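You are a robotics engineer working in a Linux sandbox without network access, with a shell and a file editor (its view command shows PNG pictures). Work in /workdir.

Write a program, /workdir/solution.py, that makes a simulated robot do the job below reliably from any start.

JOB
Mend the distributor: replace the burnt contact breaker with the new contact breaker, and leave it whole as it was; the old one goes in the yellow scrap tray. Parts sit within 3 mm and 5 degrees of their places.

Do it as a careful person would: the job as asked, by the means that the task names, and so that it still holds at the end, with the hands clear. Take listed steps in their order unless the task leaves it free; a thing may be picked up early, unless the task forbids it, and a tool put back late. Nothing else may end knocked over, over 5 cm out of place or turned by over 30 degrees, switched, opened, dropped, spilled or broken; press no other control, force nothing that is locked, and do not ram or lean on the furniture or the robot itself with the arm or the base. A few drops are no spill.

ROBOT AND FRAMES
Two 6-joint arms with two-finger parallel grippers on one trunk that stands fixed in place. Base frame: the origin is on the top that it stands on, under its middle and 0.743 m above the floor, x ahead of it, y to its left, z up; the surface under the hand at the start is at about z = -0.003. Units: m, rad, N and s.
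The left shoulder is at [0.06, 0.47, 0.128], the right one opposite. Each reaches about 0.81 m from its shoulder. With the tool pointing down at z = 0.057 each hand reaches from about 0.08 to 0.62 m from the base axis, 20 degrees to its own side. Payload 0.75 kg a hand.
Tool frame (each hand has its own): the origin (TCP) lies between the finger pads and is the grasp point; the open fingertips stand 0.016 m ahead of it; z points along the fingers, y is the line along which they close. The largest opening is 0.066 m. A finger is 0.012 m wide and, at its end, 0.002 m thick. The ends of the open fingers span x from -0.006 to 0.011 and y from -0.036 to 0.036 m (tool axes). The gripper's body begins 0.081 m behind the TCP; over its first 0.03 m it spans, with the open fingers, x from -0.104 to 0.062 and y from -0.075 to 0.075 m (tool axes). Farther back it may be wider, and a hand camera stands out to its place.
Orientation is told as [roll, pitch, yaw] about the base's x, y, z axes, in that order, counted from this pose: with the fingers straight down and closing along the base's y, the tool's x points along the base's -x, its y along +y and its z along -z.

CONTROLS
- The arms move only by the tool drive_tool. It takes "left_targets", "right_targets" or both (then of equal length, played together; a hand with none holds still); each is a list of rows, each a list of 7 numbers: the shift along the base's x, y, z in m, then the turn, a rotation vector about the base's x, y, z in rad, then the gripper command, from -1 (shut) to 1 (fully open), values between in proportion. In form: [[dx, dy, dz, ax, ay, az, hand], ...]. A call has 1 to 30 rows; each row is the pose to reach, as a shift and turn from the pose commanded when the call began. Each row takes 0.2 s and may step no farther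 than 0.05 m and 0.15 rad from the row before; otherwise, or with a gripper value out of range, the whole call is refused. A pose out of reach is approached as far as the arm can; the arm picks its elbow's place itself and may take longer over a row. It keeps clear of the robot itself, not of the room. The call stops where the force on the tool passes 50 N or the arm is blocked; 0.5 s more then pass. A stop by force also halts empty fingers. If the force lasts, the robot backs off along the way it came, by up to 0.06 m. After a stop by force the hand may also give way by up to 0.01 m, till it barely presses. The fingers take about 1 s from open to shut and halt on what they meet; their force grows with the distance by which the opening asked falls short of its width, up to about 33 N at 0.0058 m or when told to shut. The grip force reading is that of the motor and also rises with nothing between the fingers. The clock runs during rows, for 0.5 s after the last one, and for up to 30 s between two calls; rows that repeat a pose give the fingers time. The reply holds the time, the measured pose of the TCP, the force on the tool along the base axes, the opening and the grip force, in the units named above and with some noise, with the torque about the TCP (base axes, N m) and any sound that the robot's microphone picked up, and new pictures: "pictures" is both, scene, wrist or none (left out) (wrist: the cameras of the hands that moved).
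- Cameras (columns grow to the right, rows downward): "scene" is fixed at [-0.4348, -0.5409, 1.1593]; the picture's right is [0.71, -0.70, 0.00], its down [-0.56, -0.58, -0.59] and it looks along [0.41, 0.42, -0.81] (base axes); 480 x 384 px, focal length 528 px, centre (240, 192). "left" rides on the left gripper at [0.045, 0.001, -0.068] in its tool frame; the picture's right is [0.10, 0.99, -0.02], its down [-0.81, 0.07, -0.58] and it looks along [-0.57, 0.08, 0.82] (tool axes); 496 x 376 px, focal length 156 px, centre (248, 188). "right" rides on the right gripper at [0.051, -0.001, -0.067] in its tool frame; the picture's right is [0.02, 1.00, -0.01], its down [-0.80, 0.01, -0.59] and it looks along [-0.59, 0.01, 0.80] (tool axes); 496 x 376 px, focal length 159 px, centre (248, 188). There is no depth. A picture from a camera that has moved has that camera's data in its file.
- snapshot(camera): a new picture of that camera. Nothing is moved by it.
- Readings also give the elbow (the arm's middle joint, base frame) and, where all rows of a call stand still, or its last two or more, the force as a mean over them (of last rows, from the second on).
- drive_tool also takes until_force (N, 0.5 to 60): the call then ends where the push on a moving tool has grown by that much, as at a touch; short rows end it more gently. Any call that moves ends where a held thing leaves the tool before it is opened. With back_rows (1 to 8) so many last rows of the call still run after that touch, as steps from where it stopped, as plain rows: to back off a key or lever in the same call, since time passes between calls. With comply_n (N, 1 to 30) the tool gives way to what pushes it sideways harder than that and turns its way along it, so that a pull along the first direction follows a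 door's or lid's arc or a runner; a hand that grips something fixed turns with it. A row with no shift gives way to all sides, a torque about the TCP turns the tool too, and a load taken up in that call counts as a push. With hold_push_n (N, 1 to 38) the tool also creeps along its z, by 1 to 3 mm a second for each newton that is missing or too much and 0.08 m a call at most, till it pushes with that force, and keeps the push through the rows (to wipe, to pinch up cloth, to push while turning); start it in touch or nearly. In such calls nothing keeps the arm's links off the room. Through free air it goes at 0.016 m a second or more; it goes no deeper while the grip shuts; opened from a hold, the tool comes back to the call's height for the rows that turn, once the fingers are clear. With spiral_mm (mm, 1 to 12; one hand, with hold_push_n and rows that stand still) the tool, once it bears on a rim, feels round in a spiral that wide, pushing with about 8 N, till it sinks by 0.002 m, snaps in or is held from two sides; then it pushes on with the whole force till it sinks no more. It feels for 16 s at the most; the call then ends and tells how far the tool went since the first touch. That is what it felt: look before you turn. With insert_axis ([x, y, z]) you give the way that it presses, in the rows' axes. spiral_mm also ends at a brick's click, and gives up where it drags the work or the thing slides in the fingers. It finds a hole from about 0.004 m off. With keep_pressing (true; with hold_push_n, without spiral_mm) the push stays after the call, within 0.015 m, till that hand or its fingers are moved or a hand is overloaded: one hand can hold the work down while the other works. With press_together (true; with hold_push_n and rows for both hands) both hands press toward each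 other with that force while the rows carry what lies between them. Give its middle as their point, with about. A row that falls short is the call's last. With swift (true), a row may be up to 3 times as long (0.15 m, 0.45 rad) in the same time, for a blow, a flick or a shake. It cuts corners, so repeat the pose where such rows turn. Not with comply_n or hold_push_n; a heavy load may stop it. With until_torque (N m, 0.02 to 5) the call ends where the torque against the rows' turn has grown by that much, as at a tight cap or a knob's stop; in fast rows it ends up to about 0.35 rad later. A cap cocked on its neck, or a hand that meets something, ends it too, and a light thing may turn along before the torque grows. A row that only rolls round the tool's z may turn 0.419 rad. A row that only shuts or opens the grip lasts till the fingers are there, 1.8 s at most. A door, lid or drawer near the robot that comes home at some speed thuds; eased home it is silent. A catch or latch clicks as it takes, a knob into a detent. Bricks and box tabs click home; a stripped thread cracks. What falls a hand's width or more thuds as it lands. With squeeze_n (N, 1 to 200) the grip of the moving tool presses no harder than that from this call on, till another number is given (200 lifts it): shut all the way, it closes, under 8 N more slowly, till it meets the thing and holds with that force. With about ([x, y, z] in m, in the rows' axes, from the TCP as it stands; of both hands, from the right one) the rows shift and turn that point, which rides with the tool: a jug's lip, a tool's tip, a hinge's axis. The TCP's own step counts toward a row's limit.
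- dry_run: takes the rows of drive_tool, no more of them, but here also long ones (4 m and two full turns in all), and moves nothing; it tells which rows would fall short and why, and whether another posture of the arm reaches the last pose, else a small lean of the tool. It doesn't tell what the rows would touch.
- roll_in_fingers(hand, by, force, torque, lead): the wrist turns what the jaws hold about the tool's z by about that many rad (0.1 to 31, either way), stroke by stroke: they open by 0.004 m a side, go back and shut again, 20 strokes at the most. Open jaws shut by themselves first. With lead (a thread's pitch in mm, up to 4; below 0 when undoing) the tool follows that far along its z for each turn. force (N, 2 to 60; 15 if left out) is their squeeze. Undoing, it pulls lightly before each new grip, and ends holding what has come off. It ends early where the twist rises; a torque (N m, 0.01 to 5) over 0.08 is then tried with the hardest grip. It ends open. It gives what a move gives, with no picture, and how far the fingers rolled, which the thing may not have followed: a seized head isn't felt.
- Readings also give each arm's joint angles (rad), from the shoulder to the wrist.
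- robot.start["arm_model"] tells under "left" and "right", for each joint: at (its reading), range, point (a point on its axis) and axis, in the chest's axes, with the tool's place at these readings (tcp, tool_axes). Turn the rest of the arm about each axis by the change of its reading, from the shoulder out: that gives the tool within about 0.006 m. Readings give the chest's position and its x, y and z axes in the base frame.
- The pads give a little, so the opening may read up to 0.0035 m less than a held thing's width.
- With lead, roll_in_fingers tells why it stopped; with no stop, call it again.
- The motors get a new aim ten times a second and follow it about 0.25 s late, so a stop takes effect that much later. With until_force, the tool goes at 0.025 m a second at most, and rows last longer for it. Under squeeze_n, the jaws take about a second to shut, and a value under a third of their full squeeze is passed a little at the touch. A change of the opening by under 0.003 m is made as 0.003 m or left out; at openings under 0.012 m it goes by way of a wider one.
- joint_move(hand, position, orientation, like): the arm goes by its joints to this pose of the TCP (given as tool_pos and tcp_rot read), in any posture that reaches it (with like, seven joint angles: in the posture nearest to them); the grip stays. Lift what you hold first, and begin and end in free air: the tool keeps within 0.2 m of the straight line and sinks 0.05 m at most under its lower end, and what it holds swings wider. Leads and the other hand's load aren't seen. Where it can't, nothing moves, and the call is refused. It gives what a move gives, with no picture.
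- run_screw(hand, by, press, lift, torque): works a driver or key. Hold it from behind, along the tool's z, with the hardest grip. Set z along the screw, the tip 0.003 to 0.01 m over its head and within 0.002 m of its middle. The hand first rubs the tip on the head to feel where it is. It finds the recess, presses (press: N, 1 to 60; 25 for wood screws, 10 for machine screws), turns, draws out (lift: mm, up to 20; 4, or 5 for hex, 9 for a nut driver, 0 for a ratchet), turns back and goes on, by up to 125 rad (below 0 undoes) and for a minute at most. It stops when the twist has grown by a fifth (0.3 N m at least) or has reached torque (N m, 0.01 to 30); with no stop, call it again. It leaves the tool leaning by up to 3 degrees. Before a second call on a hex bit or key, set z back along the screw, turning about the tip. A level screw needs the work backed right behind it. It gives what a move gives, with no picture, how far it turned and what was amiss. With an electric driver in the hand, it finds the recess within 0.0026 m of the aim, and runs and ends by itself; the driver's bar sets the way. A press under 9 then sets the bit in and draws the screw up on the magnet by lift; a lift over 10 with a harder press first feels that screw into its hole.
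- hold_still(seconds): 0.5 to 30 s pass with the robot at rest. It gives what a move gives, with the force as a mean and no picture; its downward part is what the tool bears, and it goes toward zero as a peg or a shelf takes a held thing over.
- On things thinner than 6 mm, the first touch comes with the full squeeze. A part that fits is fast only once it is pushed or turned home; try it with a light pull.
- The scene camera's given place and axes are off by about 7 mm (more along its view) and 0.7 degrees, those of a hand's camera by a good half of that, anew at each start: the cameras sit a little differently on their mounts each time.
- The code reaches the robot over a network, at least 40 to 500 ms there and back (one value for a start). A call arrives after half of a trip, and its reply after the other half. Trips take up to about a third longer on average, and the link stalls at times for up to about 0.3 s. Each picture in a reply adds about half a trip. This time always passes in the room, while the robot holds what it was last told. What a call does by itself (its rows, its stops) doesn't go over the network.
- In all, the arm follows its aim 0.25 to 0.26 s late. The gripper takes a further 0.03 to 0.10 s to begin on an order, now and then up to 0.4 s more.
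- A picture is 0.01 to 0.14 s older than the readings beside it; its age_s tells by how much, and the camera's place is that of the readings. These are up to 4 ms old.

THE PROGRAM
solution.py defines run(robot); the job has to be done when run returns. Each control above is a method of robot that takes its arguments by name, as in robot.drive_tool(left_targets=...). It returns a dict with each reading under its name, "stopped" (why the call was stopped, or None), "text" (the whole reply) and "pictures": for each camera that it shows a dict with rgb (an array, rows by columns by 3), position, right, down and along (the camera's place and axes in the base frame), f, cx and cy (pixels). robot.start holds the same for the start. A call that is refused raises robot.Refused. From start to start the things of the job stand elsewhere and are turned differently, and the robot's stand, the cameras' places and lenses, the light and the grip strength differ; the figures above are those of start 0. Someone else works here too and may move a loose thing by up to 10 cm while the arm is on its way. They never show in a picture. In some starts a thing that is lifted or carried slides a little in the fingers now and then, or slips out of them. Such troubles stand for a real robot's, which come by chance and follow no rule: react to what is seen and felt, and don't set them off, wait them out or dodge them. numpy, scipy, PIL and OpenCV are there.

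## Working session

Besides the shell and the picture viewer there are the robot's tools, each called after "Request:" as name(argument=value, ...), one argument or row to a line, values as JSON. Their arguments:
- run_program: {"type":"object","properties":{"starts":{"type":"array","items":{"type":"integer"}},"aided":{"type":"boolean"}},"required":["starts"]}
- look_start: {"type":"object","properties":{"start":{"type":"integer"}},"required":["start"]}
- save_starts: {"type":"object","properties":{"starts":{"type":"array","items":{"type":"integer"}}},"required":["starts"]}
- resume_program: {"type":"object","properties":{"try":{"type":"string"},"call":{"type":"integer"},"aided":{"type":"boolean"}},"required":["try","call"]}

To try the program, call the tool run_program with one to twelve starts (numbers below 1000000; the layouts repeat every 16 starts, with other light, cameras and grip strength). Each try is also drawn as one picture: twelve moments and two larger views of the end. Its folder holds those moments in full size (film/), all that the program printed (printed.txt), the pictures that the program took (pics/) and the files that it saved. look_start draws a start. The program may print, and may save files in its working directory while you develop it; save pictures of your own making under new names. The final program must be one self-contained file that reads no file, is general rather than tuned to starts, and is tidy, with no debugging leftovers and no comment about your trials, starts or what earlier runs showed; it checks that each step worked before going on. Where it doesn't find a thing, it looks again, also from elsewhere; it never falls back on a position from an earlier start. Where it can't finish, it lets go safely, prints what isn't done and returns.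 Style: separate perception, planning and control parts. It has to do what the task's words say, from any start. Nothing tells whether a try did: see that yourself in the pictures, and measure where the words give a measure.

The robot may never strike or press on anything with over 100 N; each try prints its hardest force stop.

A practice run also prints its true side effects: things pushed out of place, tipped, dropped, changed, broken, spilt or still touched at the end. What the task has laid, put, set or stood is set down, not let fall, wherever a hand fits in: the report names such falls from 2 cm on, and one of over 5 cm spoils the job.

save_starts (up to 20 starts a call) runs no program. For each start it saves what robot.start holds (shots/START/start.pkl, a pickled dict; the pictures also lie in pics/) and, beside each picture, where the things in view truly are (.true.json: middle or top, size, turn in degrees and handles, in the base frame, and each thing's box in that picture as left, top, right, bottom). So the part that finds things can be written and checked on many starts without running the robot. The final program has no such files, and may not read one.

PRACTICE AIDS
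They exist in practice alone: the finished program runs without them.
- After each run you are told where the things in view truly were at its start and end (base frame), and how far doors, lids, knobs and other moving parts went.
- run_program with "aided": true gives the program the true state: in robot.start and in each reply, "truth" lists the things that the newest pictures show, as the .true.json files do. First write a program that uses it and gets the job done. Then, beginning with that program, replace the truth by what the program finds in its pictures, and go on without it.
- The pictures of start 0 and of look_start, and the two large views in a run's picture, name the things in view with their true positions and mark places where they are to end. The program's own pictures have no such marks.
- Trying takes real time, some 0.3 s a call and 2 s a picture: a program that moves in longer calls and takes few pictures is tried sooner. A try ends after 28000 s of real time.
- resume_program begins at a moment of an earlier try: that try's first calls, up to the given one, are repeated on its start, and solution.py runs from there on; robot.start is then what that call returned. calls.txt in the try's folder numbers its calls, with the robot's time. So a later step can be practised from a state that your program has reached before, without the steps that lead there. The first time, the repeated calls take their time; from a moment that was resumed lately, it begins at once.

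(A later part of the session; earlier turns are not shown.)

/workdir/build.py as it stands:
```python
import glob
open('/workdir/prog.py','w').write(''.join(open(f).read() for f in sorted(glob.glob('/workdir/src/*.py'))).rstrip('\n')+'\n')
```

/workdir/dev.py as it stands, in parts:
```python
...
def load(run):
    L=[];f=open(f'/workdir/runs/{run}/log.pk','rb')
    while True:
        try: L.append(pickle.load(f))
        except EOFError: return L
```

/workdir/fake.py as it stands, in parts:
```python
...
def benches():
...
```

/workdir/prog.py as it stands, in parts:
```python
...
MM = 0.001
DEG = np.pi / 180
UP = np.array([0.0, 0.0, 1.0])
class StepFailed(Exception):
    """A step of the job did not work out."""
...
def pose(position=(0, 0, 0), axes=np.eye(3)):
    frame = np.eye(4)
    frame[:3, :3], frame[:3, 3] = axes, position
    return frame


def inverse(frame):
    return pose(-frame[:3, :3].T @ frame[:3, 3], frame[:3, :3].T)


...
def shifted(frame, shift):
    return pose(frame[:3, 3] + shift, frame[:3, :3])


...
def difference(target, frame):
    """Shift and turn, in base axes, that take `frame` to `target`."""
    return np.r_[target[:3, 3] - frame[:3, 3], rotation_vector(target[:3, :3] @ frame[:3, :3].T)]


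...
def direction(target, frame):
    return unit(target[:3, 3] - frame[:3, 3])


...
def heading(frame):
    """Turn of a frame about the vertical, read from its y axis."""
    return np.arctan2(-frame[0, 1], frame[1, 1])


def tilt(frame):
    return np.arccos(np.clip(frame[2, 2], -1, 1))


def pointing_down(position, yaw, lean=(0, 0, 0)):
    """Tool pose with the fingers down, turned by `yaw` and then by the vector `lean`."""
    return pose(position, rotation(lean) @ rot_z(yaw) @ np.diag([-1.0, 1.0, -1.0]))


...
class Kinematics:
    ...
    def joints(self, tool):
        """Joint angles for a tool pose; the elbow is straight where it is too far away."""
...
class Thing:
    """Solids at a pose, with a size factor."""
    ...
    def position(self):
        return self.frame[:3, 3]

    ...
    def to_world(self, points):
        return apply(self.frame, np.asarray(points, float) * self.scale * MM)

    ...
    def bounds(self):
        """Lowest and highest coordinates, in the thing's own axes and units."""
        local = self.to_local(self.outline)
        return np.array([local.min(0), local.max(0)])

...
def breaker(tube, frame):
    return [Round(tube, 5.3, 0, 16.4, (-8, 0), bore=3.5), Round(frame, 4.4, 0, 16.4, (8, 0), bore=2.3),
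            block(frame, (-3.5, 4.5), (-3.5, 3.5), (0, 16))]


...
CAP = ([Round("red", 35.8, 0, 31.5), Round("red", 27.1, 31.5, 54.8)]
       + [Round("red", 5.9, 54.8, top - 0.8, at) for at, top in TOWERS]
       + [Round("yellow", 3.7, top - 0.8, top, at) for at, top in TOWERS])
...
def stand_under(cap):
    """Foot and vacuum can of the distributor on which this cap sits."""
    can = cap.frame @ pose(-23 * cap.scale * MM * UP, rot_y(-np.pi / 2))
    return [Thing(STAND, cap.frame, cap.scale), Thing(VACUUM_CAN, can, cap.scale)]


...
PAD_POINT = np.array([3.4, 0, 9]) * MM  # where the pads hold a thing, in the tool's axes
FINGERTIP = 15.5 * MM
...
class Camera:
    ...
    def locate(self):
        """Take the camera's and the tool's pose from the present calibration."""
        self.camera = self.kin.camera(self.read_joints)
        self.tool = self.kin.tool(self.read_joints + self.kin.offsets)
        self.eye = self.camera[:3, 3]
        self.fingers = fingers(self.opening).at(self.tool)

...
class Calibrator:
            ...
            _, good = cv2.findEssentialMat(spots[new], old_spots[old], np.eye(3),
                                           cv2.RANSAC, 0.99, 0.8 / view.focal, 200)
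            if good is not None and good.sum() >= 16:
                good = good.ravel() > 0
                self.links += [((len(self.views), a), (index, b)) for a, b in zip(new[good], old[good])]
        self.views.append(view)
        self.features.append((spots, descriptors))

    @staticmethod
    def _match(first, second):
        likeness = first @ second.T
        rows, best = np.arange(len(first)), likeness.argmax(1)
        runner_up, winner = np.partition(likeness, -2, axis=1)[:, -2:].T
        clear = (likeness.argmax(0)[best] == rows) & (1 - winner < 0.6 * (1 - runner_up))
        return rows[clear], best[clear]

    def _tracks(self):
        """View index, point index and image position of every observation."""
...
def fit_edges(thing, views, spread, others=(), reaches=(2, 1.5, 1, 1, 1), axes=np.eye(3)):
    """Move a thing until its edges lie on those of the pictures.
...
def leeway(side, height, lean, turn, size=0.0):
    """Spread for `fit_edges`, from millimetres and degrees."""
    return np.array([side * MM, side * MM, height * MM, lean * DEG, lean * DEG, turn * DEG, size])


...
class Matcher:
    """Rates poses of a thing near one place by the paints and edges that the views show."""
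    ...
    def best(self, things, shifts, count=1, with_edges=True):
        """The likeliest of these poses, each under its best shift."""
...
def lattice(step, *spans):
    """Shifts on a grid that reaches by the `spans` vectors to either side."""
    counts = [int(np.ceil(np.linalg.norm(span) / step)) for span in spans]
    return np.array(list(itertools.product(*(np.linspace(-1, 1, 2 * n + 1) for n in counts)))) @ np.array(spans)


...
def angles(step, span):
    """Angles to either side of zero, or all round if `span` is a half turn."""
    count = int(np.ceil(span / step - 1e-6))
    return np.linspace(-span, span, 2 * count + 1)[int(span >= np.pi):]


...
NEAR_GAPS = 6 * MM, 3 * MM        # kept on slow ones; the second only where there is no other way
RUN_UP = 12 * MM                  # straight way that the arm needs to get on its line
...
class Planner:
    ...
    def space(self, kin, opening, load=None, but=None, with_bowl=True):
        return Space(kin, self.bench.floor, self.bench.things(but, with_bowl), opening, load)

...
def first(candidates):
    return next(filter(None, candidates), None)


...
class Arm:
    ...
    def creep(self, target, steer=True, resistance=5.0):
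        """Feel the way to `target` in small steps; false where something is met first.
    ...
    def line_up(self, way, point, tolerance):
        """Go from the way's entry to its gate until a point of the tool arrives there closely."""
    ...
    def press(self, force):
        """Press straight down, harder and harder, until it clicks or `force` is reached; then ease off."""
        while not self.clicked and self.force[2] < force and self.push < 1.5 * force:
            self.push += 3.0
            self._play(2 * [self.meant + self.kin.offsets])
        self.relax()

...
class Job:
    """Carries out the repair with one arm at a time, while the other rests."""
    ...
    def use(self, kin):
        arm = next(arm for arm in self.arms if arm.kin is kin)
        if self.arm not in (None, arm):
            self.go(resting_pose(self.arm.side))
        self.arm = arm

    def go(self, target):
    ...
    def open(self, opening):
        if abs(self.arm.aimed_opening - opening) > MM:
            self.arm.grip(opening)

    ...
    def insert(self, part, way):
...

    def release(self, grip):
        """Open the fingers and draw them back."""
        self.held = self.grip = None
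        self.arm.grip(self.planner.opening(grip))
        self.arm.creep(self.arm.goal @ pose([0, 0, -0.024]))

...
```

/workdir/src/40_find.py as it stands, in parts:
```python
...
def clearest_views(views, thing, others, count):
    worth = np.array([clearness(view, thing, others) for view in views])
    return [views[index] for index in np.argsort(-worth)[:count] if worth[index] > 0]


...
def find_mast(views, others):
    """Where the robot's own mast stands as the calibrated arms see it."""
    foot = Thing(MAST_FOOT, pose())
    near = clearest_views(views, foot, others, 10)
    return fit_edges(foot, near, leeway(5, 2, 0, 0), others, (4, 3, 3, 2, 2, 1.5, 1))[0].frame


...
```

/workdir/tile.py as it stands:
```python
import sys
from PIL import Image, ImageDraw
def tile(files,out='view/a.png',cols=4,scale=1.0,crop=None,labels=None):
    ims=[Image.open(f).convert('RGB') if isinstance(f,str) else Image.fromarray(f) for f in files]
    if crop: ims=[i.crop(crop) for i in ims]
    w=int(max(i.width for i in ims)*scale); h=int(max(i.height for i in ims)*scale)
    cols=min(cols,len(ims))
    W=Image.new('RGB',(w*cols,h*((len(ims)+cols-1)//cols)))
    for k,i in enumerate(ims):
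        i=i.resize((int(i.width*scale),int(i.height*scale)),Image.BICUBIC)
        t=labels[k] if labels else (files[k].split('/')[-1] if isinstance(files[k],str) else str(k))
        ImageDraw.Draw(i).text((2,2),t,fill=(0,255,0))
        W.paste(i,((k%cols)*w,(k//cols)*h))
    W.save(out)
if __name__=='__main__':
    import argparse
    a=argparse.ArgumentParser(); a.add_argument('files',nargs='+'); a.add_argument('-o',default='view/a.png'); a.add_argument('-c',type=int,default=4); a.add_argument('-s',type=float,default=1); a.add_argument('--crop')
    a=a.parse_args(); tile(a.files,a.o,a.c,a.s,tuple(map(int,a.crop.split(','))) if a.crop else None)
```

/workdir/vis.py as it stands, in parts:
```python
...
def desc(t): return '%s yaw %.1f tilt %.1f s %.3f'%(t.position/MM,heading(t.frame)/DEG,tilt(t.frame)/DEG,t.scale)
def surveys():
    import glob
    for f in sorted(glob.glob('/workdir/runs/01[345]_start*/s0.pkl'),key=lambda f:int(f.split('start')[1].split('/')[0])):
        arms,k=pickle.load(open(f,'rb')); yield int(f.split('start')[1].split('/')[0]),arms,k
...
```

```bash
cd /workdir && python - <<'E'
import re
def sub(f,a,b,c=1):
    s=open(f).read(); assert a in s,(f,a); open(f,'w').write(s.replace(a,b,c))
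sub('src/40_find.py','''    near = clearest_views(views, foot, others, 10)
    return fit_edges(foot, near, leeway(5, 2, 0, 0), others, (4, 3, 3, 2, 2, 1.5, 1))[0].frame''','''    near = clearest_views(views, foot, others, 10)
    foot, = Matcher(foot, near, others).best([foot], lattice(1.5 * MM, *np.diag([12, 12, 4]) * MM))
    return fit_edges(foot, near, leeway(3, 2, 0, 0), others)[0].frame''')
E
cat > ed.py <<'E'
def sub(f,a,b,c=1):
    f='/workdir/src/'+f if not f.startswith('/') else f
    s=open(f).read(); assert a in s,(f,a); assert c!=1 or s.count(a)==1,('multiple',a); open(f,'w').write(s.replace(a,b))
E
python build.py; cat > t19.py <<'E'
from vis import *
import time
caps=pickle.load(open('benches.pkl','rb'))
for n,arms,k in surveys():
    for v in k['V']: v.kin.lens=(v.focal,v.centre,v.size); v.locate()
    cap=Thing(CAP,caps[n][1],caps[n][2]); t=time.time()
    m=find_mast(k['V'],[cap,*stand_under(cap)])
    tr=k['truth']['distributor cap']
    print(n,m[:3,3]/MM,(cap.position[:2]-tr['centre'][:2])/MM,'%.1f'%(time.time()-t))
E
python t19.py; cat solution.py | head -30
```

```text
32 [-5.47  0.18 -1.11] [-5.30  0.76] 0.9
33 [ 6.28 -0.53  1.18] [ 5.98 -0.31] 0.9
34 [ 0.24  1.01 -1.31] [0.47 0.81] 0.8
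35 [ 0.70  2.92 -0.63] [1.65 2.23] 0.9
36 [-2.29  0.41 -0.16] [-3.30  1.60] 0.9
37 [4.86 1.47 1.24] [5.00 1.67] 0.9
38 [3.58 1.21 0.28] [2.26 3.34] 0.8
39 [0.29 2.01 1.01] [0.64 0.36] 0.8
40 [-1.57 -0.22 -0.13] [-1.20 -0.30] 0.9
41 [1.49 1.15 0.25] [1.18 0.68] 0.9
42 [-6.38  0.92 -0.01] [-6.06  3.32] 0.9
43 [ 7.33 -0.28  0.08] [ 7.53 -1.54] 0.8
45 [-3.15  0.22  1.08] [-3.83  0.94] 0.8
46 [ 2.25  1.97 -0.08] [ 3.64 -0.34] 0.8
47 [ 3.91 -1.52  1.39] [2.13 0.29] 0.8
import sys; sys.path.insert(0,'/workdir')
from ex import *
@wrap_run
def run(robot):
    A=Arm(robot,'left'); B=Arm(robot,'right'); rng=np.random.default_rng(1); out=[]
    for a in (A,B): a.travel(pointing_down([.22,a.side*.40,.31],0))
    for a,p,yaw in ((A,[.13,.06,.26],-1.57),(B,[.13,.01,.25],0)):
        for rep in range(5):
            for mode in 'abcd':
                T=pointing_down(np.array(p)+rng.uniform(-.005,.005,3),yaw)
                a.travel(pointing_down([.1+rng.uniform(-.05,.05),a.side*.2,.27],yaw)); a.travel(shifted(T,UP*.008))
                if mode=='c': a.travel(T,.004)
                else: a.settle(T,.0005,6)
                if mode in 'bd': a.drift[[0,3,5]]*=.2
                E=[difference(a.tool,T)]; off=np.zeros(3)
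                for i in range(1,9):
                    if mode in 'cd':
                        e=E[-1][:3]*[1,1,0]; a.command=displaced(a.command,np.r_[.5*e,0,0,0])
                    a.move(shifted(T,-UP*.003*i),.0016); E.append(difference(a.tool,shifted(T,-UP*.003*i)))
                out.append((a.hand,mode,np.array(E)))
        a.travel(pointing_down([.22,a.side*.40,.31],0))
    pickle.dump(out,open('m.pkl','wb'))
```

```bash
cd /workdir && cat t17.py; cat t18.py | head -40; rm benches.pkl; python - <<'E'
from fake import *
for n,a,b in benches(): print(n,n%16,'cap',desc(b.cap.thing),'brk',desc(b.breaker.thing),'mast',b.mounts[0].position/MM)
E
```

```text
from fake import *
for n,arms,b in benches():
    if n not in (36,37,38,44): continue
    for p in b.parts[:4]: p.thing=None
    P=Planner(b,[a.kin for a in arms]); part=b.breaker; print(n)
    for side in (0,12):
      R=[]
      for a in arms[:1] if n in(36,38) else arms[1:]:
        for h in part.holds:
          sp=P.space(a.kin,h.width*b.scale*MM+.008,None,part)
          for yaw in ([80,90,100,260,270,280] if h.fits_seat else [c+d for c in (0,180) for d in range(-50,51,10)]):
            for lean in range(-70,71,10):
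              for sd in {-side,side}:
                pads=pointing_down(np.multiply(h.point,b.scale*MM),yaw*DEG,lean*DEG*level((yaw+90)*DEG))@pose(axes=rotation([sd*DEG,0,0]))
                T=part.thing.frame@pads@pose(-PAD_POINT); R.append((sp.gap(T),a.hand,h.width,yaw,lean,sd))
      for r in sorted(R)[::-1][:6]: print('  %.1f'%(r[0]/MM),r[1:])
      print()
from fake import *
its=[];zs=[]
for n,arms,b in benches():
    if n>41: break
    k=ld('01%d_start%d/s0'%(3 if n<40 else 4,n)); V=k['V']
    m=Thing([Round('light',50,5,48)],pose([0,0,b.floor])); o=[*b.stand,b.cap.thing,b.leaflet,b.mounts[1],Thing([Round('light',38,50,95)],pose())]
    vs=clearest_views(V,m,o,10)
    its.append(dict(frame=m.frame,scale=1.,views=vs,others=o,spread=leeway(5,5,0,0),n=n,floor=b.floor,g=b.cap.thing.position[:2]-k['truth']['distributor cap']['centre'][:2]))
d=fit_dims(lambda r,l,h:[Round('light',r,l,h)],dict(r=50,l=5,h=48),['r','h'],its,reaches=(4,3,3,2,2,1.5,1,1),sig=3)
for it in its:
    print(it['n'],it['frame'][:3,3]/MM,it['floor']/MM,it['g']/MM)
    m=Thing([Round('light',d['r'],d['l'],d['h'])],it['frame'])
    zs+=[over(v,[m],[0,0,.04],.09,360) for v in sorted(it['views'],key=lambda v:v.eye[2])[:2]]
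tile(zs,'view/a.png',5)
32 [-5.47  0.18 -1.11] [108.70  64.76  83.26] yaw -89.4 tilt 0.0 s 1.004
33 [ 6.28 -0.53  1.18] [153.98  25.69  90.47] yaw -90.6 tilt 0.0 s 1.094
34 [ 0.24  1.01 -1.31] [137.47  80.81  89.40] yaw -85.7 tilt 0.0 s 1.094
35 [ 0.70  2.92 -0.63] [121.65 -25.77  91.94] yaw -89.7 tilt 0.0 s 1.070
36 [-2.29  0.41 -0.16] [110.70  23.60 102.84] yaw -91.5 tilt 0.0 s 1.158
37 [4.86 1.47 1.24] [140.00  12.67 100.01] yaw -86.3 tilt 0.0 s 1.147
38 [3.58 1.21 0.28] [144.26  59.34  97.18] yaw -89.8 tilt 0.0 s 1.124
39 [0.29 2.01 1.01] [96.64 56.36 90.01] yaw -91.3 tilt 0.0 s 1.068
40 [-1.57 -0.22 -0.13] [128.80  78.70  86.53] yaw -89.7 tilt 0.0 s 1.084
41 [1.49 1.15 0.25] [113.18  74.68  86.33] yaw -94.2 tilt 0.0 s 1.018
42 [-6.38  0.92 -0.01] [109.94  26.32  86.42] yaw -90.7 tilt 0.0 s 1.026
43 [ 7.33 -0.28  0.08] [128.53  75.46  83.57] yaw -88.5 tilt 0.0 s 1.051
45 [-3.15  0.22  1.08] [139.17  70.94  83.86] yaw -94.9 tilt 0.0 s 1.030
46 [ 2.25  1.97 -0.08] [126.64  39.66  85.59] yaw -92.4 tilt 0.0 s 1.027
47 [ 3.91 -1.52  1.39] [102.13  64.29  91.09] yaw -83.6 tilt 0.0 s 1.023
32 0 cap [108.70  64.76  83.26] yaw -89.4 tilt 0.0 s 1.004 brk [   0.13 -133.19   -5.03] yaw -173.6 tilt 0.0 s 1.004 mast [-5.47  0.18 -1.11]
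33 1 cap [153.98  25.69  90.47] yaw -90.6 tilt 0.0 s 1.094 brk [  21.49 -219.17   -6.59] yaw 69.0 tilt 0.0 s 1.094 mast [ 6.28 -0.53  1.18]
34 2 cap [137.47  80.81  89.40] yaw -85.7 tilt 0.0 s 1.094 brk [  15.97 -121.60   -7.69] yaw 132.6 tilt 0.0 s 1.094 mast [ 0.24  1.01 -1.31]
35 3 cap [121.65 -25.77  91.94] yaw -89.7 tilt 0.0 s 1.070 brk [  17.45 -103.04   -1.79] yaw -133.4 tilt 0.0 s 1.070 mast [ 0.70  2.92 -0.63]
36 4 cap [110.70  23.60 102.84] yaw -91.5 tilt 0.0 s 1.158 brk [44.73 83.18  0.69] yaw 54.6 tilt 0.0 s 1.158 mast [-2.29  0.41 -0.16]
37 5 cap [140.00  12.67 100.01] yaw -86.3 tilt 0.0 s 1.147 brk [212.60 -45.08  -1.49] yaw 29.6 tilt 0.0 s 1.147 mast [4.86 1.47 1.24]
38 6 cap [144.26  59.34  97.18] yaw -89.8 tilt 0.0 s 1.124 brk [48.97 60.46 -2.43] yaw 2.1 tilt 0.0 s 1.124 mast [3.58 1.21 0.28]
39 7 cap [96.64 56.36 90.01] yaw -91.3 tilt 0.0 s 1.068 brk [172.27 109.44  -4.41] yaw -115.7 tilt 0.0 s 1.068 mast [0.29 2.01 1.01]
40 8 cap [128.80  78.70  86.53] yaw -89.7 tilt 0.0 s 1.084 brk [190.91 -19.85  -8.76] yaw 101.6 tilt 0.0 s 1.084 mast [-1.57 -0.22 -0.13]
41 9 cap [113.18  74.68  86.33] yaw -94.2 tilt 0.0 s 1.018 brk [184.83 158.26  -4.12] yaw -148.7 tilt 0.0 s 1.018 mast [1.49 1.15 0.25]
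42 10 cap [109.94  26.32  86.42] yaw -90.7 tilt 0.0 s 1.026 brk [ 130.06 -145.38   -4.05] yaw 136.5 tilt 0.0 s 1.026 mast [-6.38  0.92 -0.01]
43 11 cap [128.53  75.46  83.57] yaw -88.5 tilt 0.0 s 1.051 brk [ 93.14 -93.29  -9.55] yaw 47.5 tilt 0.0 s 1.051 mast [ 7.33 -0.28  0.08]
45 13 cap [139.17  70.94  83.86] yaw -94.9 tilt 0.0 s 1.030 brk [ 72.98 -92.66  -7.80] yaw -19.3 tilt 0.0 s 1.030 mast [-3.15  0.22  1.08]
46 14 cap [126.64  39.66  85.59] yaw -92.4 tilt 0.0 s 1.027 brk [ 71.57 -74.15  -5.56] yaw 107.1 tilt 0.0 s 1.027 mast [ 2.25  1.97 -0.08]
47 15 cap [102.13  64.29  91.09] yaw -83.6 tilt 0.0 s 1.023 brk [ 91.61 213.18  -1.46] yaw 105.5 tilt 0.0 s 1.023 mast [ 3.91 -1.52  1.39]
44 12 cap [83.00 66.00 82.00] yaw -87.0 tilt 0.0 s 1.040 brk [142.00  19.00  -9.00] yaw -73.0 tilt 0.0 s 1.040 mast [0.00 0.00 0.00]
```

```bash
cd /workdir && python - <<'E'
from ed import sub
sub('50_plan.py','''    @staticmethod
    def _way(''','''    def pressing_way(self, kin, part):
        """The way of the shut fingers onto the top of a seated part; or None."""
        top = part.thing.to_world([0, 0, part.thing.bounds[1, 2]])
        ends = [pointing_down(top, yaw) @ pose([-PAD_POINT[0], 0, -FINGERTIP]) for yaw in angles(30 * DEG, np.pi)]
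        spaces = self.space(kin, 0, with_bowl=False), self.space(kin, 0)
        return first(self._way(*spaces, end, UP, 4 * MM, 4 * MM + RUN_UP, NEAR_GAPS[0])
                     for end in sorted(ends, key=lambda end: abs(kin.joints(end)[5])))

    @staticmethod
    def _way(''')
sub('70_job.py','''    def release(self, grip):''','''    def press_from_above(self, part):
        arms = sorted(self.arms, key=lambda arm: arm is not self.arm)
        arm, way = next(((arm, way) for arm in arms if (way := self.planner.pressing_way(arm.kin, part))), (None, None))
        if arm is None:
            raise StepFailed(f"no hand gets at the top of the {part.name}")
        self.use(arm.kin)
        self.open(0)
        self.go(way.hover)
        arm.creep(way.entry)
        arm.line_up(way, PAD_POINT, 1.5 * MM)
        arm.clicked = False
        arm.creep(shifted(way.end, -8 * MM * UP), steer=False)
        arm.press(32)
        arm.creep(way.entry)

    def release(self, grip):''')
E
python build.py
cat > devjob.py <<'E'
"""dev only: logging and checkpoints round prog"""
import sys,pickle,time,os,functools
import prog
from prog import *
from dev import wrap_run
R=None
NAMES={'cap':'distributor cap','rotor arm':'rotor arm','dust shield':'dust shield','burnt breaker':'burnt contact breaker','new breaker':'contact breaker'}
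def desc(t): return 'None' if t is None else '%s yaw %.1f tilt %.1f'%(t.position/MM,heading(t.frame)/DEG,tilt(t.frame)/DEG)
def tdesc(T): return '%s yaw %.0f lean %.0f'%(T[:3,3]/MM,heading(T)/DEG,180-tilt(T)/DEG)
def tru(part):
    t=R.truth.get(NAMES[part.name])
    return '' if t is None else 'TRUE %s yaw %s tilt %s'%(np.r_[t['centre'][:2],t['foot_top_z'][0]]/MM,t.get('yaw'),t.get('tilt'))
def after(cls,name):
    def deco(fn):
        old=getattr(cls,name)
        @functools.wraps(old)
        def new(*a,**k):
            t=time.process_time(); r=old(*a,**k); fn(r,time.process_time()-t,*a,**k); return r
        setattr(cls,name,new)
    return deco
def before(cls,name):
    def deco(fn):
        old=getattr(cls,name)
        @functools.wraps(old)
        def new(*a,**k):
            fn(*a,**k); return old(*a,**k)
        setattr(cls,name,new)
    return deco
def P(*a): print('#%d'%R.n,*a)
trace=[]
@after(Arm,'_note')
def _(r,t,s,reply): trace.append((s.tool,s.force.copy(),s.opening))
def traced(name):
    old=getattr(Arm,name)
    def new(s,*a,**k):
        i=len(trace); T0=s.tool; r='exc'
        try: r=old(s,*a,**k); return r
        finally:
            if len(trace)>i:
                if name=='creep':
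                    T=a[0]; ah=direction(T,T0); d=difference(s.tool,T)
                    P('   creep',s.hand[0],'->',r,'dir',ah,'miss',d[:3]/MM,d[3:]/DEG,' '.join('%.1f/%.0f'%(difference(T,x)[:3]@ah/MM,-f@ah) for x,f,w in trace[i:]))
                else: P('  ',name,s.hand[0],'clicked',s.clicked,' '.join('%.1f/%.0f'%((x[2,3]-T0[2,3])/MM,f[2]) for x,f,w in trace[i:]),'side',(s.tool-T0)[:2,3]/MM)
    setattr(Arm,name,new)
for n in('creep','press','relax'): traced(n)
@after(Arm,'travel')
def _(r,t,s,T):
    if R.job.bench: P('   travel',s.hand[0],tdesc(T),'miss',difference(s.tool,T)[:3]/MM)
@after(Arm,'grip')
def _(r,t,s,w,**k): P('   grip %.1f -> %.1f'%(w/MM,s.opening/MM),k)
@after(prog,'settle')
def _(r,t,g,v,*a): P('     settle',len(v),'views',desc(r[0]),'score %.2f cpu %.1f'%(r[1],t))
@after(Bench,'measure')
def _(r,t,s,part,views): P('  measure',part.name,r,desc(part.thing),tru(part))
@after(Bench,'spot')
def _(r,t,s,part,views): P('  spot',part.name,r,desc(part.thing),tru(part))
@after(Bench,'has_moved')
def _(r,t,s,part,view): P('  has_moved',part.name,r,tru(part))
@after(Bench,'set_distributor')
def _(r,t,s,cap): P('  distributor',desc(cap),'s %.3f'%cap.scale,tru(s.cap))
@after(prog,'fit_in_hand')
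def _(r,t,th,v,*o):
    d=difference(inverse(v.tool)@r[0].frame,inverse(v.tool)@th.frame); P('  in hand: moved',d[:3]/MM,d[3:]/DEG,'score %.2f'%r[1],desc(r[0]),tru(R.job.held),'w %.1f'%(v.opening/MM))
@after(Job,'choose_grip')
def _(r,t,s,part,o): P('  choose_grip',part.name,'L' if r[0].shoulder[1]>0 else 'R','w',r[1].hold.width,tdesc(r[2].end),'cpu %.1f'%t)
@after(Job,'choose_way')
def _(r,t,s,o): P('  choose_way',r[0].__name__,tdesc(r[1].end),'cpu %.1f'%t)
@after(Job,'sits_right')
def _(r,t,s,part):
    d=difference(part.thing.frame,part.seat); P('  sits_right',part.name,r,d[:3]/MM,d[3:]/DEG,tru(part))
def save(job,name):
    for a in job.arms: a.robot=None
    pickle.dump(job,open('ck_%d_%s.pkl'%(R.n,name),'wb'))
    for a in job.arms: a.robot=R
def make(ck=None,first=0,last=99,hook=None):
    @wrap_run
    def run(robot):
        global R; R=robot
        old=Job.steps
        def steps(s):
            R.job=s
            if ck:
                s.__dict__.update(pickle.load(open('/workdir/runs/'+ck,'rb')).__dict__)
                for a in s.arms: a.robot=R
            def mk(i,name,fn):
                def f():
                    P('=====',i,name,'t=%.0f'%R.t)
                    if i: save(s,'s%d'%i)
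                    if hook: hook(s,i)
                    fn()
                return name,f
            return [mk(i,*x) for i,x in enumerate(old(s))][first:last+1]
        Job.steps=steps; said=[]
        def pr(*a): said.append('#%d '%R.n+' '.join(map(str,a))); P('!!!!',*a)
        prog.print=pr
        prog.run(robot)
        return ' | '.join(said)[-700:]+' calls %d t %.0f'%(R.n,R.t)
    return run
E
cat > solution.py <<'E'
import sys; sys.path.insert(0,'/workdir')
import devjob
run=devjob.make()
E
```

```text
(no output)
```

Request:
run_program(
  starts=[0,1],
  aided=true,
)

```text
start 0: the program ran to its end; ended at 932 s after 625 calls; force stops 0; side effects: none; picture: runs/016_start0/film.png
truly, at the start (base frame, m): contact breaker middle [0.006, -0.133, 0.005], turned -175.0 degrees; distributor cap middle [0.114, 0.064, 0.123], turned -89.0 degrees; yellow scrap tray top [0.147, -0.219, 0.001], turned -98.0 degrees; distributor leaflet middle [0.314, 0.116, 0.128], turned -85.0 degrees; scrap tray middle [0.147, -0.219, 0.01], turned -98.0 degrees; mainshaft leaflet middle [0.549, 0.095, 0.128], turned 95.0 degrees
truly, at the end (base frame, m): contact breaker middle [0.06, -0.135, 0.002], turned -47.0 degrees; dust shield middle [0.029, 0.264, 0.008], turned -98.0 degrees; rotor arm middle [0.157, 0.181, 0.007], turned -69.0 degrees; distributor cap middle [0.127, 0.273, 0.036], turned -72.0 degrees; burnt contact breaker middle [0.149, -0.216, 0.006], turned 67.0 degrees; yellow scrap tray top [0.147, -0.218, 0.001], turned -98.0 degrees; scrap tray middle [0.147, -0.218, 0.01], turned -98.0 degrees; distributor leaflet middle [0.314, 0.116, 0.128], turned -85.0 degrees
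et round it; trying again | #517 new breaker: it did not come to rest where it should; trying again | #529 new breaker: it did not come to rest where it should; trying again | #542 new breaker: it did not come to rest where it should; trying again | #555 new breaker: it did not come to rest where it should; trying again | #569 new breaker: it did not come to rest where it should; trying again | #583 new breaker: it did not come to rest where it should; trying again | #596 new breaker: it did not come to rest where it should; trying again | #596 Stopped: the new breaker did not get to its place. Not done: fit the new breaker, put the dust shield back, put the rotor arm back, put the cap back. calls 625 t 932 real 537 s

start 1: the program ran to its end; ended at 776 s after 561 calls; force stops 0; side effects: ds points burnt is still touched; picture: runs/016_start1/film.png
truly, at the start (base frame, m): contact breaker middle [0.014, -0.219, 0.002], turned 69.0 degrees; distributor cap middle [0.148, 0.026, 0.132], turned -91.0 degrees; yellow scrap tray top [0.179, -0.251, -0.002], turned -103.0 degrees; scrap tray middle [0.179, -0.251, 0.007], turned -103.0 degrees; distributor leaflet middle [0.359, 0.054, 0.121], turned -87.0 degrees
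truly, at the end (base frame, m): contact breaker middle [0.014, -0.219, 0.002], turned 69.0 degrees; dust shield middle [0.055, 0.268, 0.005], turned -105.0 degrees; rotor arm middle [0.174, 0.172, 0.004], turned -87.0 degrees; distributor cap middle [0.175, 0.274, 0.036], turned -71.0 degrees; burnt contact breaker middle [0.085, -0.164, 0.033], turned -33.0 degrees; yellow scrap tray top [0.179, -0.251, -0.002], turned -103.0 degrees; scrap tray middle [0.179, -0.251, 0.007], turned -103.0 degrees; distributor leaflet middle [0.359, 0.054, 0.121], turned -87.0 degrees
ut the cap back. | #471 burnt breaker: it did not come to rest where it should; trying again | #484 burnt breaker: it did not come to rest where it should; trying again | #496 burnt breaker: it did not come to rest where it should; trying again | #509 burnt breaker: it did not come to rest where it should; trying again | #522 burnt breaker: it did not come to rest where it should; trying again | #535 burnt breaker: it did not come to rest where it should; trying again | #548 burnt breaker: it did not come to rest where it should; trying again | #561 burnt breaker: it did not come to rest where it should; trying again | #561 The hands are not clear: the burnt breaker did not get to its place. calls 561 t 776 real 472 s
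```

```bash
cd /workdir && cut -c1-330 runs/016_start0/out.txt | head -170
```

```text
#0 ===== 0 survey the bench t=0
#64   distributor [108.06  64.62  83.83] yaw -89.2 tilt 0.0 s 1.006 TRUE [114.00  64.00  84.00] yaw -89.0 tilt 0
#64      settle 5 views [  -0.18 -133.82   -5.09] yaw -173.2 tilt 0.0 score 1.49 cpu 0.8
#64   spot new breaker True [  -0.18 -133.82   -5.09] yaw -173.2 tilt 0.0 TRUE [   6.00 -133.00   -3.00] yaw -175.0 tilt 0
#64   choose_grip cap L w 54.2 [108.10  61.22 134.08] yaw -89 lean 0 cpu 0.2
#65    travel l [ 58.05 -21.99 193.70] yaw 60 lean 0 miss [-1.12  0.02 -0.01]
#67    travel l [ 78.29  38.01 193.70] yaw 60 lean 0 miss [-0.22 -0.87 -4.10]
#68    travel l [108.05  64.62 193.70] yaw -90 lean 0 miss [-0.46  0.04 -2.99]
#70    travel l [157.64  72.15 193.70] yaw 150 lean 0 miss [-0.01  0.90 -0.29]
#71    travel l [194.65  14.62 193.70] yaw 150 lean 0 miss [0.48 1.55 1.37]
#72   distributor [107.68  64.88  83.90] yaw -89.3 tilt 0.4 s 1.007 TRUE [114.00  64.00  84.00] yaw -89.0 tilt 0
#72 ===== 1 take off the cap t=155
#72   choose_grip cap L w 54.2 [108.09  61.38 134.16] yaw -89 lean 0 cpu 0.2
#73    travel l [194.56  14.80 193.84] yaw 150 lean 0 miss [0.56 0.95 2.04]
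#75    travel l [157.55  72.34 193.84] yaw 150 lean 0 miss [-1.23 -1.29 -2.10]
#76    travel l [107.96  64.80 193.84] yaw -90 lean 0 miss [ 0.13  0.05 -2.31]
#78    travel l [ 78.21  38.20 193.84] yaw 60 lean 0 miss [ 0.27 -0.52  1.84]
#79    travel l [ 57.96 -21.80 193.84] yaw 60 lean 0 miss [-1.42  0.42  2.15]
#80      settle 3 views [107.84  65.47  84.63] yaw -89.1 tilt 0.4 score 2.26 cpu 0.9
#80   measure cap True [107.84  65.47  84.63] yaw -89.1 tilt 0.4 TRUE [114.00  64.00  84.00] yaw -89.0 tilt 0
#80   choose_grip cap L w 54.2 [108.27  61.97 134.89] yaw -89 lean 0 cpu 0.2
#81    grip 64.6 -> 66.0 {}
#82    travel l [ 78.21  38.20 218.84] yaw 60 lean 0 miss [ 0.68 -0.57 -3.33]
#83    travel l [108.52  61.90 195.28] yaw -89 lean 0 miss [ 0.97 -0.96 -0.85]
#84    travel l [108.52  61.90 170.28] yaw -89 lean 0 miss [1.94 0.13 1.03]
#85      settle 1 views [107.81  65.62  84.63] yaw -89.5 tilt 0.4 score 2.31 cpu 0.3
#85   has_moved cap False TRUE [114.00  64.00  84.00] yaw -89.0 tilt 0
#90    creep l -> True dir [-0.15 -0.01 -0.99] miss [-0.70  0.02  0.42] [ 0.08 -0.02  0.11] 12.5/2 9.4/3 5.8/2 1.7/3 0.3/2
#91      settle 1 views [107.76  65.60  84.63] yaw -89.3 tilt 0.4 score 2.29 cpu 0.3
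#91   has_moved cap False TRUE [114.00  64.00  84.00] yaw -89.0 tilt 0
#99    creep l -> True dir [ 0.02  0.00 -1.00] miss [ 0.47 -0.39  0.67] [ 0.20 -0.09  0.20] 20.8/2 17.5/2 13.8/3 11.3/3 9.4/2 4.7/0 1.4/2 0.7/1
#100    grip 0.0 -> 54.1 {'squeeze_n': 200}
#101    relax l clicked False 0.0/1 side [0.00 0.00]
   #102 t=206.8 drive_tool: heard: pop
#114    creep l -> True dir [0.00 0.00 1.00] miss [-0.02 -0.52  0.71] [-0.02 -0.18 -0.28] 46.8/4 44.6/5 36.9/4 30.6/5 24.3/5 20.0/4 18.0/4 15.8/4 13.5/5 9.2/4 6.4/4 3.2/4 -0.7/4
#115   in hand: moved [-0.21  0.10  0.26] [ 0.07 -0.40  0.09] score 2.18 [108.11  64.62 137.11] yaw -89.5 tilt 0.5 TRUE [113.00  63.00 137.00] yaw -90.0 tilt 0 w 54.1
#115   choose_way way_to_bench [122.26 271.07  46.97] yaw -71 lean 1 cpu 0.1
#119    creep l -> True dir [0.01 0.06 1.00] miss [-0.07 -0.87  0.40] [0.01 0.03 0.15] 6.3/5 4.3/4 0.9/4 -0.4/5
#120    travel l [121.25 120.94 221.65] yaw -89 lean 1 miss [-0.71  1.57 -1.42]
#121    travel l [122.26 271.07  64.97] yaw -71 lean 1 miss [0.88 1.26 1.41]
#122   in hand: moved [ 0.01 -0.05 -0.10] [ 0.05 -0.02  0.09] score 2.45 [122.10 276.04  15.20] yaw -71.0 tilt 0.5 TRUE [128.00 275.00  15.00] yaw -71.0 tilt 1 w 54.1
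#128    creep l -> False dir [-0.03 -0.05 -1.00] miss [-0.27 -1.03  6.41] [-0.13 -0.04 -0.54] 18.9/2 15.2/2 12.6/2 8.7/2 6.4/7 6.3/17
#129    relax l clicked False 0.0/7 side [ 0.00 -0.12]
#130    grip 64.6 -> 64.0 {}
#138    creep l -> True dir [0.03 0.00 1.00] miss [ 1.07 -0.05  0.12] [ 0.38 -0.22  0.09] 22.2/3 16.7/4 13.5/4 11.0/4 7.7/4 4.8/4 1.5/4 -0.2/4
#138 ===== 2 take off the rotor arm t=250
#138   choose_grip rotor arm L w 21.6 [108.07  61.39 130.24] yaw -89 lean 0 cpu 0.1
#146    creep l -> True dir [-0.05 -0.01  1.00] miss [-0.20 -0.06 -0.18] [ 0.13  0.11 -0.21] 18.6/4 16.6/5 12.9/4 10.5/3 8.3/5 5.5/4 2.2/4 0.2/3
#147    travel l [121.07 118.70 188.93] yaw -30 lean 0 miss [-1.32 -0.00  0.37]
#148    travel l [108.04  59.11 163.93] yaw -30 lean 0 miss [-1.28 -0.71  1.08]
#149    grip 66.0 -> 64.0 {}
#151    travel l [142.68  79.11 163.93] yaw -150 lean 0 miss [-0.45 -0.30 -1.22]
#153    travel l [128.04  24.47 163.93] yaw 120 lean 0 miss [ 0.53 -0.36  2.66]
#154      settle 3 views [107.88  65.32 112.68] yaw -89.0 tilt 0.4 score 2.56 cpu 0.5
#154   measure rotor arm True [107.88  65.32 112.68] yaw -89.0 tilt 0.4 TRUE [114.00  59.00 113.00] yaw -89.0 tilt 0
#154   choose_grip rotor arm L w 21.6 [108.08  61.89 130.73] yaw -89 lean 0 cpu 0.1
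#155    grip 31.7 -> 32.1 {}
#156    travel l [108.30  61.82 162.00] yaw -89 lean 0 miss [-0.66 -1.02 -2.37]
#157      settle 1 views [108.06  65.35 112.68] yaw -88.9 tilt 0.4 score 2.81 cpu 0.2
#157   has_moved rotor arm False TRUE [114.00  59.00 113.00] yaw -89.0 tilt 0
#161    creep l -> True dir [ 0.06  0.11 -0.99] miss [-0.75  0.50 -0.21] [0.01 0.11 0.04] 6.5/1 3.5/2 2.0/1 -0.2/1
#162      settle 1 views [108.04  65.49 112.68] yaw -89.2 tilt 0.4 score 2.83 cpu 0.2
#162   has_moved rotor arm False TRUE [114.00  59.00 113.00] yaw -89.0 tilt 0
#170    creep l -> True dir [ 0.03 -0.02 -1.00] miss [ 0.19 -0.64 -0.11] [ 0.03  0.04 -0.18] 18.0/1 14.9/2 14.1/1 12.4/2 9.0/3 4.1/1 2.5/3 -0.1/2
#171    grip 0.0 -> 21.1 {'squeeze_n': 200}
#172    relax l clicked False 0.0/-0 side [0.00 0.00]
   #174 t=304.3 drive_tool: heard: pop
#179    creep l -> True dir [0.00 0.00 1.00] miss [ 0.47 -0.02  1.85] [-0.22 -0.05  0.04] 17.9/13 14.5/3 11.8/3 8.5/2 4.8/4 1.5/4 -1.9/3
#180   in hand: moved [-0.45  0.08  0.14] [ 0.05 -2.28  0.23] score 2.17 [108.48  64.58 132.22] yaw -89.2 tilt 2.3 TRUE [114.00  58.00 133.00] yaw -89.0 tilt 0 w 21.1
#180   choose_way way_to_bench [149.30 181.60  12.57] yaw -69 lean 2 cpu 0.1
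#183    creep l -> True dir [-0.06 -0.00  1.00] miss [ 0.47 -0.38 -0.34] [ 0.18 -0.04  0.13] 5.0/3 3.8/4 0.4/4
#184    travel l [162.45 111.20 156.35] yaw -89 lean 0 miss [3.91 1.36 0.58]
#185    travel l [149.30 181.60  90.57] yaw -69 lean 2 miss [1.58 0.26 0.01]
#186    travel l [149.30 181.60  30.57] yaw -69 lean 2 miss [ 1.34 -0.29  1.29]
#187   in hand: moved [-0.03  0.04 -0.05] [-0.06  0.06  0.10] score 2.27 [149.57 184.94  15.14] yaw -68.7 tilt 0.2 TRUE [158.00 179.00  16.00] yaw -69.0 tilt 2 w 21.1
#193    creep l -> False dir [-0.05  0.01 -1.00] miss [0.10 0.60 5.61] [ 0.07 -0.06 -0.14] 18.8/2 15.2/3 12.2/3 9.3/3 6.0/3 5.6/16
#194    relax l clicked False -0.0/9 side [0.08 0.02]
#195    grip 31.7 -> 31.7 {}
#204    creep l -> True dir [-0.19 -0.11  0.98] miss [ 0.03 -1.68  1.13] [-0.41 -0.11 -0.10] 23.1/3 19.0/4 14.8/3 12.3/5 8.8/5 6.4/4 2.9/5 1.4/4 -1.3/2
#204 ===== 3 take off the dust shield t=340
#204   choose_grip dust shield L w 55 [107.92  61.43 110.41] yaw -89 lean 0 cpu 0.2
#207    creep l -> True dir [0.01 0.19 0.98] miss [-0.64  0.04 -0.26] [ 0.07  0.06 -0.03] 4.2/4 1.9/4 0.3/4
#208    travel l [149.81 180.96 154.27] yaw -69 lean 2 miss [0.06 0.47 0.44]
#209    travel l [107.78  64.85 200.97] yaw 60 lean 0 miss [-0.91  0.44  1.98]
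#210    travel l [107.78  64.85 140.97] yaw 60 lean 0 miss [-1.57  0.31  1.37]
#211    grip 66.0 -> 66.0 {}
#213    travel l [107.78  64.85 140.97] yaw -90 lean 0 miss [-1.32  0.38 -2.16]
#215    travel l [107.78  64.85 165.97] yaw -90 lean 0 miss [-0.56 -1.81 -1.72]
#216    travel l [147.78  64.85 165.97] yaw 180 lean 0 miss [1.89 0.63 2.81]
#217    travel l [147.78  64.85 140.97] yaw 180 lean 0 miss [2.06 0.70 1.06]
#218      settle 3 views [107.74  64.90  87.88] yaw -89.3 tilt 0.4 score 2.99 cpu 0.2
#218   measure dust shield True [107.74  64.90  87.88] yaw -89.3 tilt 0.4 TRUE [114.00  64.00  88.00] yaw -89.0 tilt 0
#218   choose_grip dust shield L w 55 [107.96  61.45 110.97] yaw -89 lean 0 cpu 0.2
#219    travel l [147.78  64.85 165.97] yaw 180 lean 0 miss [ 1.71  1.56 -1.51]
#220    travel l [108.17  61.39 164.82] yaw -89 lean 0 miss [-2.09 -0.30 -2.03]
#221    travel l [108.17  61.39 139.82] yaw -89 lean 0 miss [-2.10 -1.08  1.08]
#222      settle 1 views [107.82  65.06  87.88] yaw -89.3 tilt 0.4 score 2.97 cpu 0.1
#222   has_moved dust shield False TRUE [114.00  64.00  88.00] yaw -89.0 tilt 0
#227    creep l -> True dir [ 0.15  0.08 -0.99] miss [-0.21  0.14  0.44] [ 0.02 -0.08  0.25] 9.9/3 6.1/3 3.4/3 2.0/2 0.5/3
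#228      settle 1 views [108.11  64.88  87.88] yaw -89.3 tilt 0.4 score 2.86 cpu 0.1
#228   has_moved dust shield False TRUE [114.00  64.00  88.00] yaw -89.0 tilt 0
#234    creep l -> True dir [ 0.01 -0.01 -1.00] miss [-0.89  0.42 -0.32] [ 0.01  0.20 -0.01] 14.6/2 10.9/3 8.4/2 5.1/3 1.3/3 -0.3/3
#235    grip 0.0 -> 54.8 {'squeeze_n': 15}
#236    relax l clicked False 0.0/2 side [0.00 0.00]
#247    creep l -> True dir [-0.00 -0.00  1.00] miss [-0.29  0.06 -0.44] [-0.04 -0.09 -0.06] 37.3/4 30.7/2 25.6/3 19.4/4 16.6/4 12.9/4 11.1/3 7.3/4 3.6/3 1.3/4 0.4/3
#248   in hand: moved [-0.24  0.07  0.22] [ 0.32 -0.63  0.07] score 2.81 [107.59  64.69 128.46] yaw -89.3 tilt 0.9 TRUE [113.00  64.00 128.00] yaw -89.0 tilt 0 w 54.8
#248   choose_way way_to_bench [ 22.13 262.26  18.01] yaw -98 lean 1 cpu 0.1
#252    creep l -> True dir [ 0.04 -0.01  1.00] miss [-0.28 -0.13  0.49] [ 0.08 -0.10 -0.08] 6.8/4 3.9/3 1.6/4 -0.5/3
#253    travel l [ 80.94 121.63 185.31] yaw -89 lean 1 miss [-0.31 -0.54 -1.04]
#254    travel l [ 22.13 262.26  36.01] yaw -98 lean 1 miss [ 0.32 -0.52  1.86]
#255   in hand: moved [-0.03 -0.03  0.10] [-0.18 -0.46 -0.06] score 3.50 [ 22.89 264.31  15.34] yaw -97.8 tilt 0.6 TRUE [ 29.00 264.00  15.00] yaw -98.0 tilt 1 w 54.8
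#260    creep l -> False dir [-0.01  0.02 -1.00] miss [-0.42 -0.28  6.98] [-0.13  0.15 -0.48] 17.6/3 13.9/3 11.0/2 8.6/3 7.0/15
#261    relax l clicked False -0.0/6 side [ 0.07 -0.60]
#262    grip 65.4 -> 65.8 {}
#271    creep l -> True dir [-0.00  0.02  1.00] miss [-0.45 -0.65  1.10] [-0.13  0.08  0.12] 21.8/5 18.2/4 15.0/5 12.1/5 8.5/4 5.7/4 3.1/4 0.8/3 -1.1/4
#271 ===== 4 put the burnt breaker in the tray t=436
#271   choose_grip burnt breaker R w 25.7 [ 96.75  64.64 106.47] yaw 1 lean 0 cpu 0.6
#274    creep l -> True dir [0.06 0.08 1.00] miss [0.59 0.12 0.24] [0.15 0.00 0.09] 4.0/3 1.9/4 -0.3/5
#275    travel l [ 21.61 261.64  76.12] yaw -98 lean 1 miss [0.76 0.45 0.81]
#276    travel l [200.00 400.00 310.00] yaw -0 lean 0 miss [1.02 0.20 0.39]
#278    travel r [ 87.06 -35.30 195.99] yaw 86 lean 0 miss [-1.30 -0.35  0.76]
#279    travel r [ 93.28  64.51 135.99] yaw -0 lean 0 miss [-1.42  0.60  1.37]
#281    travel r [113.28  29.87 135.99] yaw 120 lean 0 miss [ 0.71  0.05 -6.54]
#283    travel r [113.28  29.87 160.99] yaw 120 lean 0 miss [ 0.74  1.49 -0.57]
#284    travel r [ 93.28  64.51 160.99] yaw -120 lean 0 miss [-0.05 -0.38  2.07]
#285    travel r [ 93.28  64.51 135.99] yaw -120 lean 0 miss [ 0.37 -0.94 -6.84]
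#286      settle 3 views [93.37 63.44 86.45] yaw -95.0 tilt 0.4 score 1.51 cpu 0.5
#286   measure burnt breaker True [93.37 63.44 86.45] yaw -95.0 tilt 0.4 TRUE [100.00  64.00  88.00] yaw -89.0 tilt 0
#286   choose_grip burnt breaker R w 25.7 [ 90.16  64.14 105.55] yaw 175 lean 0 cpu 0.6
#287    grip 35.9 -> 36.1 {}
#296    creep r -> True dir [-0.02  0.02  1.00] miss [-0.54  0.63  4.26] [ 0.54 -0.08  0.09] 18.3/-1 18.5/1 18.6/3 17.8/2 14.9/2 11.6/3 6.9/4 4.9/3 -4.3/3
#297    travel r [ 90.35  66.36 166.15] yaw 175 lean 0 miss [-0.01 -0.88  4.69]
#298    travel r [ 90.35  66.36 141.15] yaw 175 lean 0 miss [-0.18 -0.55 -4.93]
#299   has_moved burnt breaker False TRUE [100.00  64.00  88.00] yaw -89.0 tilt 0
#301    creep r -> True dir [ 0.06 -0.54 -0.84] miss [-0.08  1.04  0.23] [-0.62 -0.40 -0.37] 2.5/10 0.8/10
#306    creep r -> True dir [-0.00 -0.08 -1.00] miss [-0.11 -0.38 -0.56] [0.11 0.11 0.11] 10.1/3 6.6/3 4.6/3 1.0/4 -0.6/3
#307   has_moved burnt breaker False TRUE [100.00  64.00  88.00] yaw -89.0 tilt 0
#315    creep r -> True dir [-0.00  0.03 -1.00] miss [0.58 0.31 0.27] [ 0.39 -0.09 -0.23] 14.4/-1 14.4/0 10.7/2 7.4/2 6.2/-1 5.7/2 3.8/2 0.3/1
#316    grip 0.0 -> 24.9 {'squeeze_n': 200}
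#317    relax r clicked False 0.6/-3 side [-0.09 -0.50]
#324    creep r -> True dir [0.01 0.03 1.00] miss [0.42 0.29 1.50] [-0.11  0.13  0.03] 10.5/3 8.8/3 7.4/3 4.1/3 0.9/3 0.8/3 -1.5/3
#325   in hand: moved [-14.25   0.28   4.07] [ -0.04 -36.32  -0.79] score 1.81 [ 79.47  64.09 101.06] yaw -93.6 tilt 36.9 TRUE [100.00  64.00 107.00] yaw -89.0 tilt 0 w 24.9
#325   choose_way way_to_goal [ 144.80 -219.98   25.19] yaw -19 lean 36 cpu 0.0
#331    creep r -> True dir [-0.99 -0.02  0.15] miss [ 0.54 -0.79  0.10] [-0.09 -0.15 -0.14] 13.9/1 11.0/1 7.1/1 5.2/1 2.5/1 0.5/1
#332    travel r [ 75.56  63.34 186.66] yaw 175 lean 0 miss [0.36 0.13 4.76]
#334    travel r [ 144.80 -219.98   68.19] yaw -19 lean 36 miss [ 0.41 -1.98  1.14]
#335    travel r [ 144.80 -219.98   43.19] yaw -19 lean 36 miss [-0.18 -1.76  0.64]
#336   in hand: moved [0.13 0.10 0.14] [ 0.15  0.34 -0.95] score 1.65 [ 140.40 -219.24   18.20] yaw 72.9 tilt 0.6 TRUE [ 141.00 -218.00   27.00] yaw 76.0 tilt 37 w 24.9
#345    creep r -> True dir [ 0.01  0.07 -1.00] miss [-0.95 -0.39  0.30] [ 0.07 -0.18  0.07] 21.1/3 17.6/2 14.4/3 11.8/2 9.4/2 5.6/3 2.6/2 1.6/3 0.3/3
#346 !!!! burnt breaker: it did not come to rest where it should; trying again
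#347   in hand: moved [0.03 0.09 0.03] [ 0.14  0.03 -0.53] score 1.68 [ 140.79 -216.94   17.05] yaw 73.5 tilt 0.5 TRUE [ 141.00 -215.00   26.00] yaw 76.0 tilt 37 w 24.9
#347   choose_way way_to_goal [ 144.92 -219.76   25.27] yaw -17 lean 36 cpu 0.0
#348    travel r [ 144.92 -219.76   43.27] yaw -17 lean 36 miss [-2.07  1.29  0.85]
#349   in hand: moved [14.15 -0.01 -4.43] [ 0.74 32.99 -2.84] score 1.89 [ 130.64 -213.77   30.60] yaw 78.9 tilt 33.0 TRUE [ 139.00 -215.00   28.00] yaw 78.0 tilt 36 w 24.9
#349   choose_way way_to_goal [ 142.30 -214.88   18.44] yaw 69 lean 3 cpu 0.0
#350    travel r [ 142.30 -214.88   36.44] yaw 69 lean 3 miss [ 0.09  0.07 -0.03]
#351   in hand: moved [-14.49   0.11   4.78] [  0.44 -33.23   1.05] score 2.23 [ 146.00 -204.57   12.26] yaw 165.3 tilt 33.4 TRUE [ 147.00 -217.00   18.00] yaw 165.0 tilt 3 w 24.9
#351   choose_way way_to_goal [ 144.77 -220.20   25.74] yaw -19 lean 36 cpu 0.0
#352    travel r [ 144.77 -220.20   43.74] yaw -19 lean 36 miss [0.30 2.04 0.54]
#353   in hand: moved [ 0.31 -0.09 -0.15] [ 0.02 -0.16  0.08] score 1.76 [ 140.82 -215.92   18.43] yaw 75.7 tilt 0.2 TRUE [ 141.00 -214.00   27.00] yaw 76.0 tilt 37 w 24.9
#361    creep r -> True dir [-0.01 -0.08 -1.00] miss [-1.11 -0.88 -0.23] [ 0.03  0.28 -0.12] 22.4/1 19.3/2 16.4/2 12.2/2 8.7/3 5.5/3 2.8/2 -0.3/2
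#362 !!!! burnt breaker: it did not come to rest where it should; trying again
#363   in hand: moved [ 0.53 -0.03 -0.69] [ 0.07 -0.14 -0.15] score 1.77 [ 141.52 -217.42   17.15] yaw 75.8 tilt 0.2 TRUE [ 142.00 -216.00   25.00] yaw 76.0 tilt 37 w 24.9
#363   choose_way way_to_goal [ 144.96 -220.50   24.54] yaw -23 lean 36 cpu 0.0
#364    travel r [ 144.96 -220.50   42.54] yaw -23 lean 36 miss [-0.13  0.32 -1.56]
#365   in hand: moved [ 0.56 -0.03 -0.78] [0.05 0.01 0.03] score 1.75 [ 140.79 -217.73   16.88] yaw 71.9 tilt 0.1 TRUE [ 141.00 -216.00   24.00] yaw 72.0 tilt 37 w 24.9
#374    creep r -> True dir [ 0.01 -0.01 -1.00] miss [ 0.12 -0.18 -0.08] [-0.13 -0.14 -0.22] 21.0/-0 16.9/1 14.0/2 12.0/3 8.4/2 5.6/3 3.1/2 1.0/3 -0.1/2
#375 !!!! burnt breaker: it did not come to rest where it should; trying again
#376   in hand: moved [ 0.25 -0.04 -0.35] [ 0.03 -0.05  0.07] score 1.74 [ 142.60 -216.47   18.97] yaw 71.9 tilt 0.3 TRUE [ 143.00 -215.00   26.00] yaw 72.0 tilt 37 w 24.9
#376   choose_way way_to_goal [ 144.86 -220.68   23.14] yaw -25 lean 37 cpu 0.0
```

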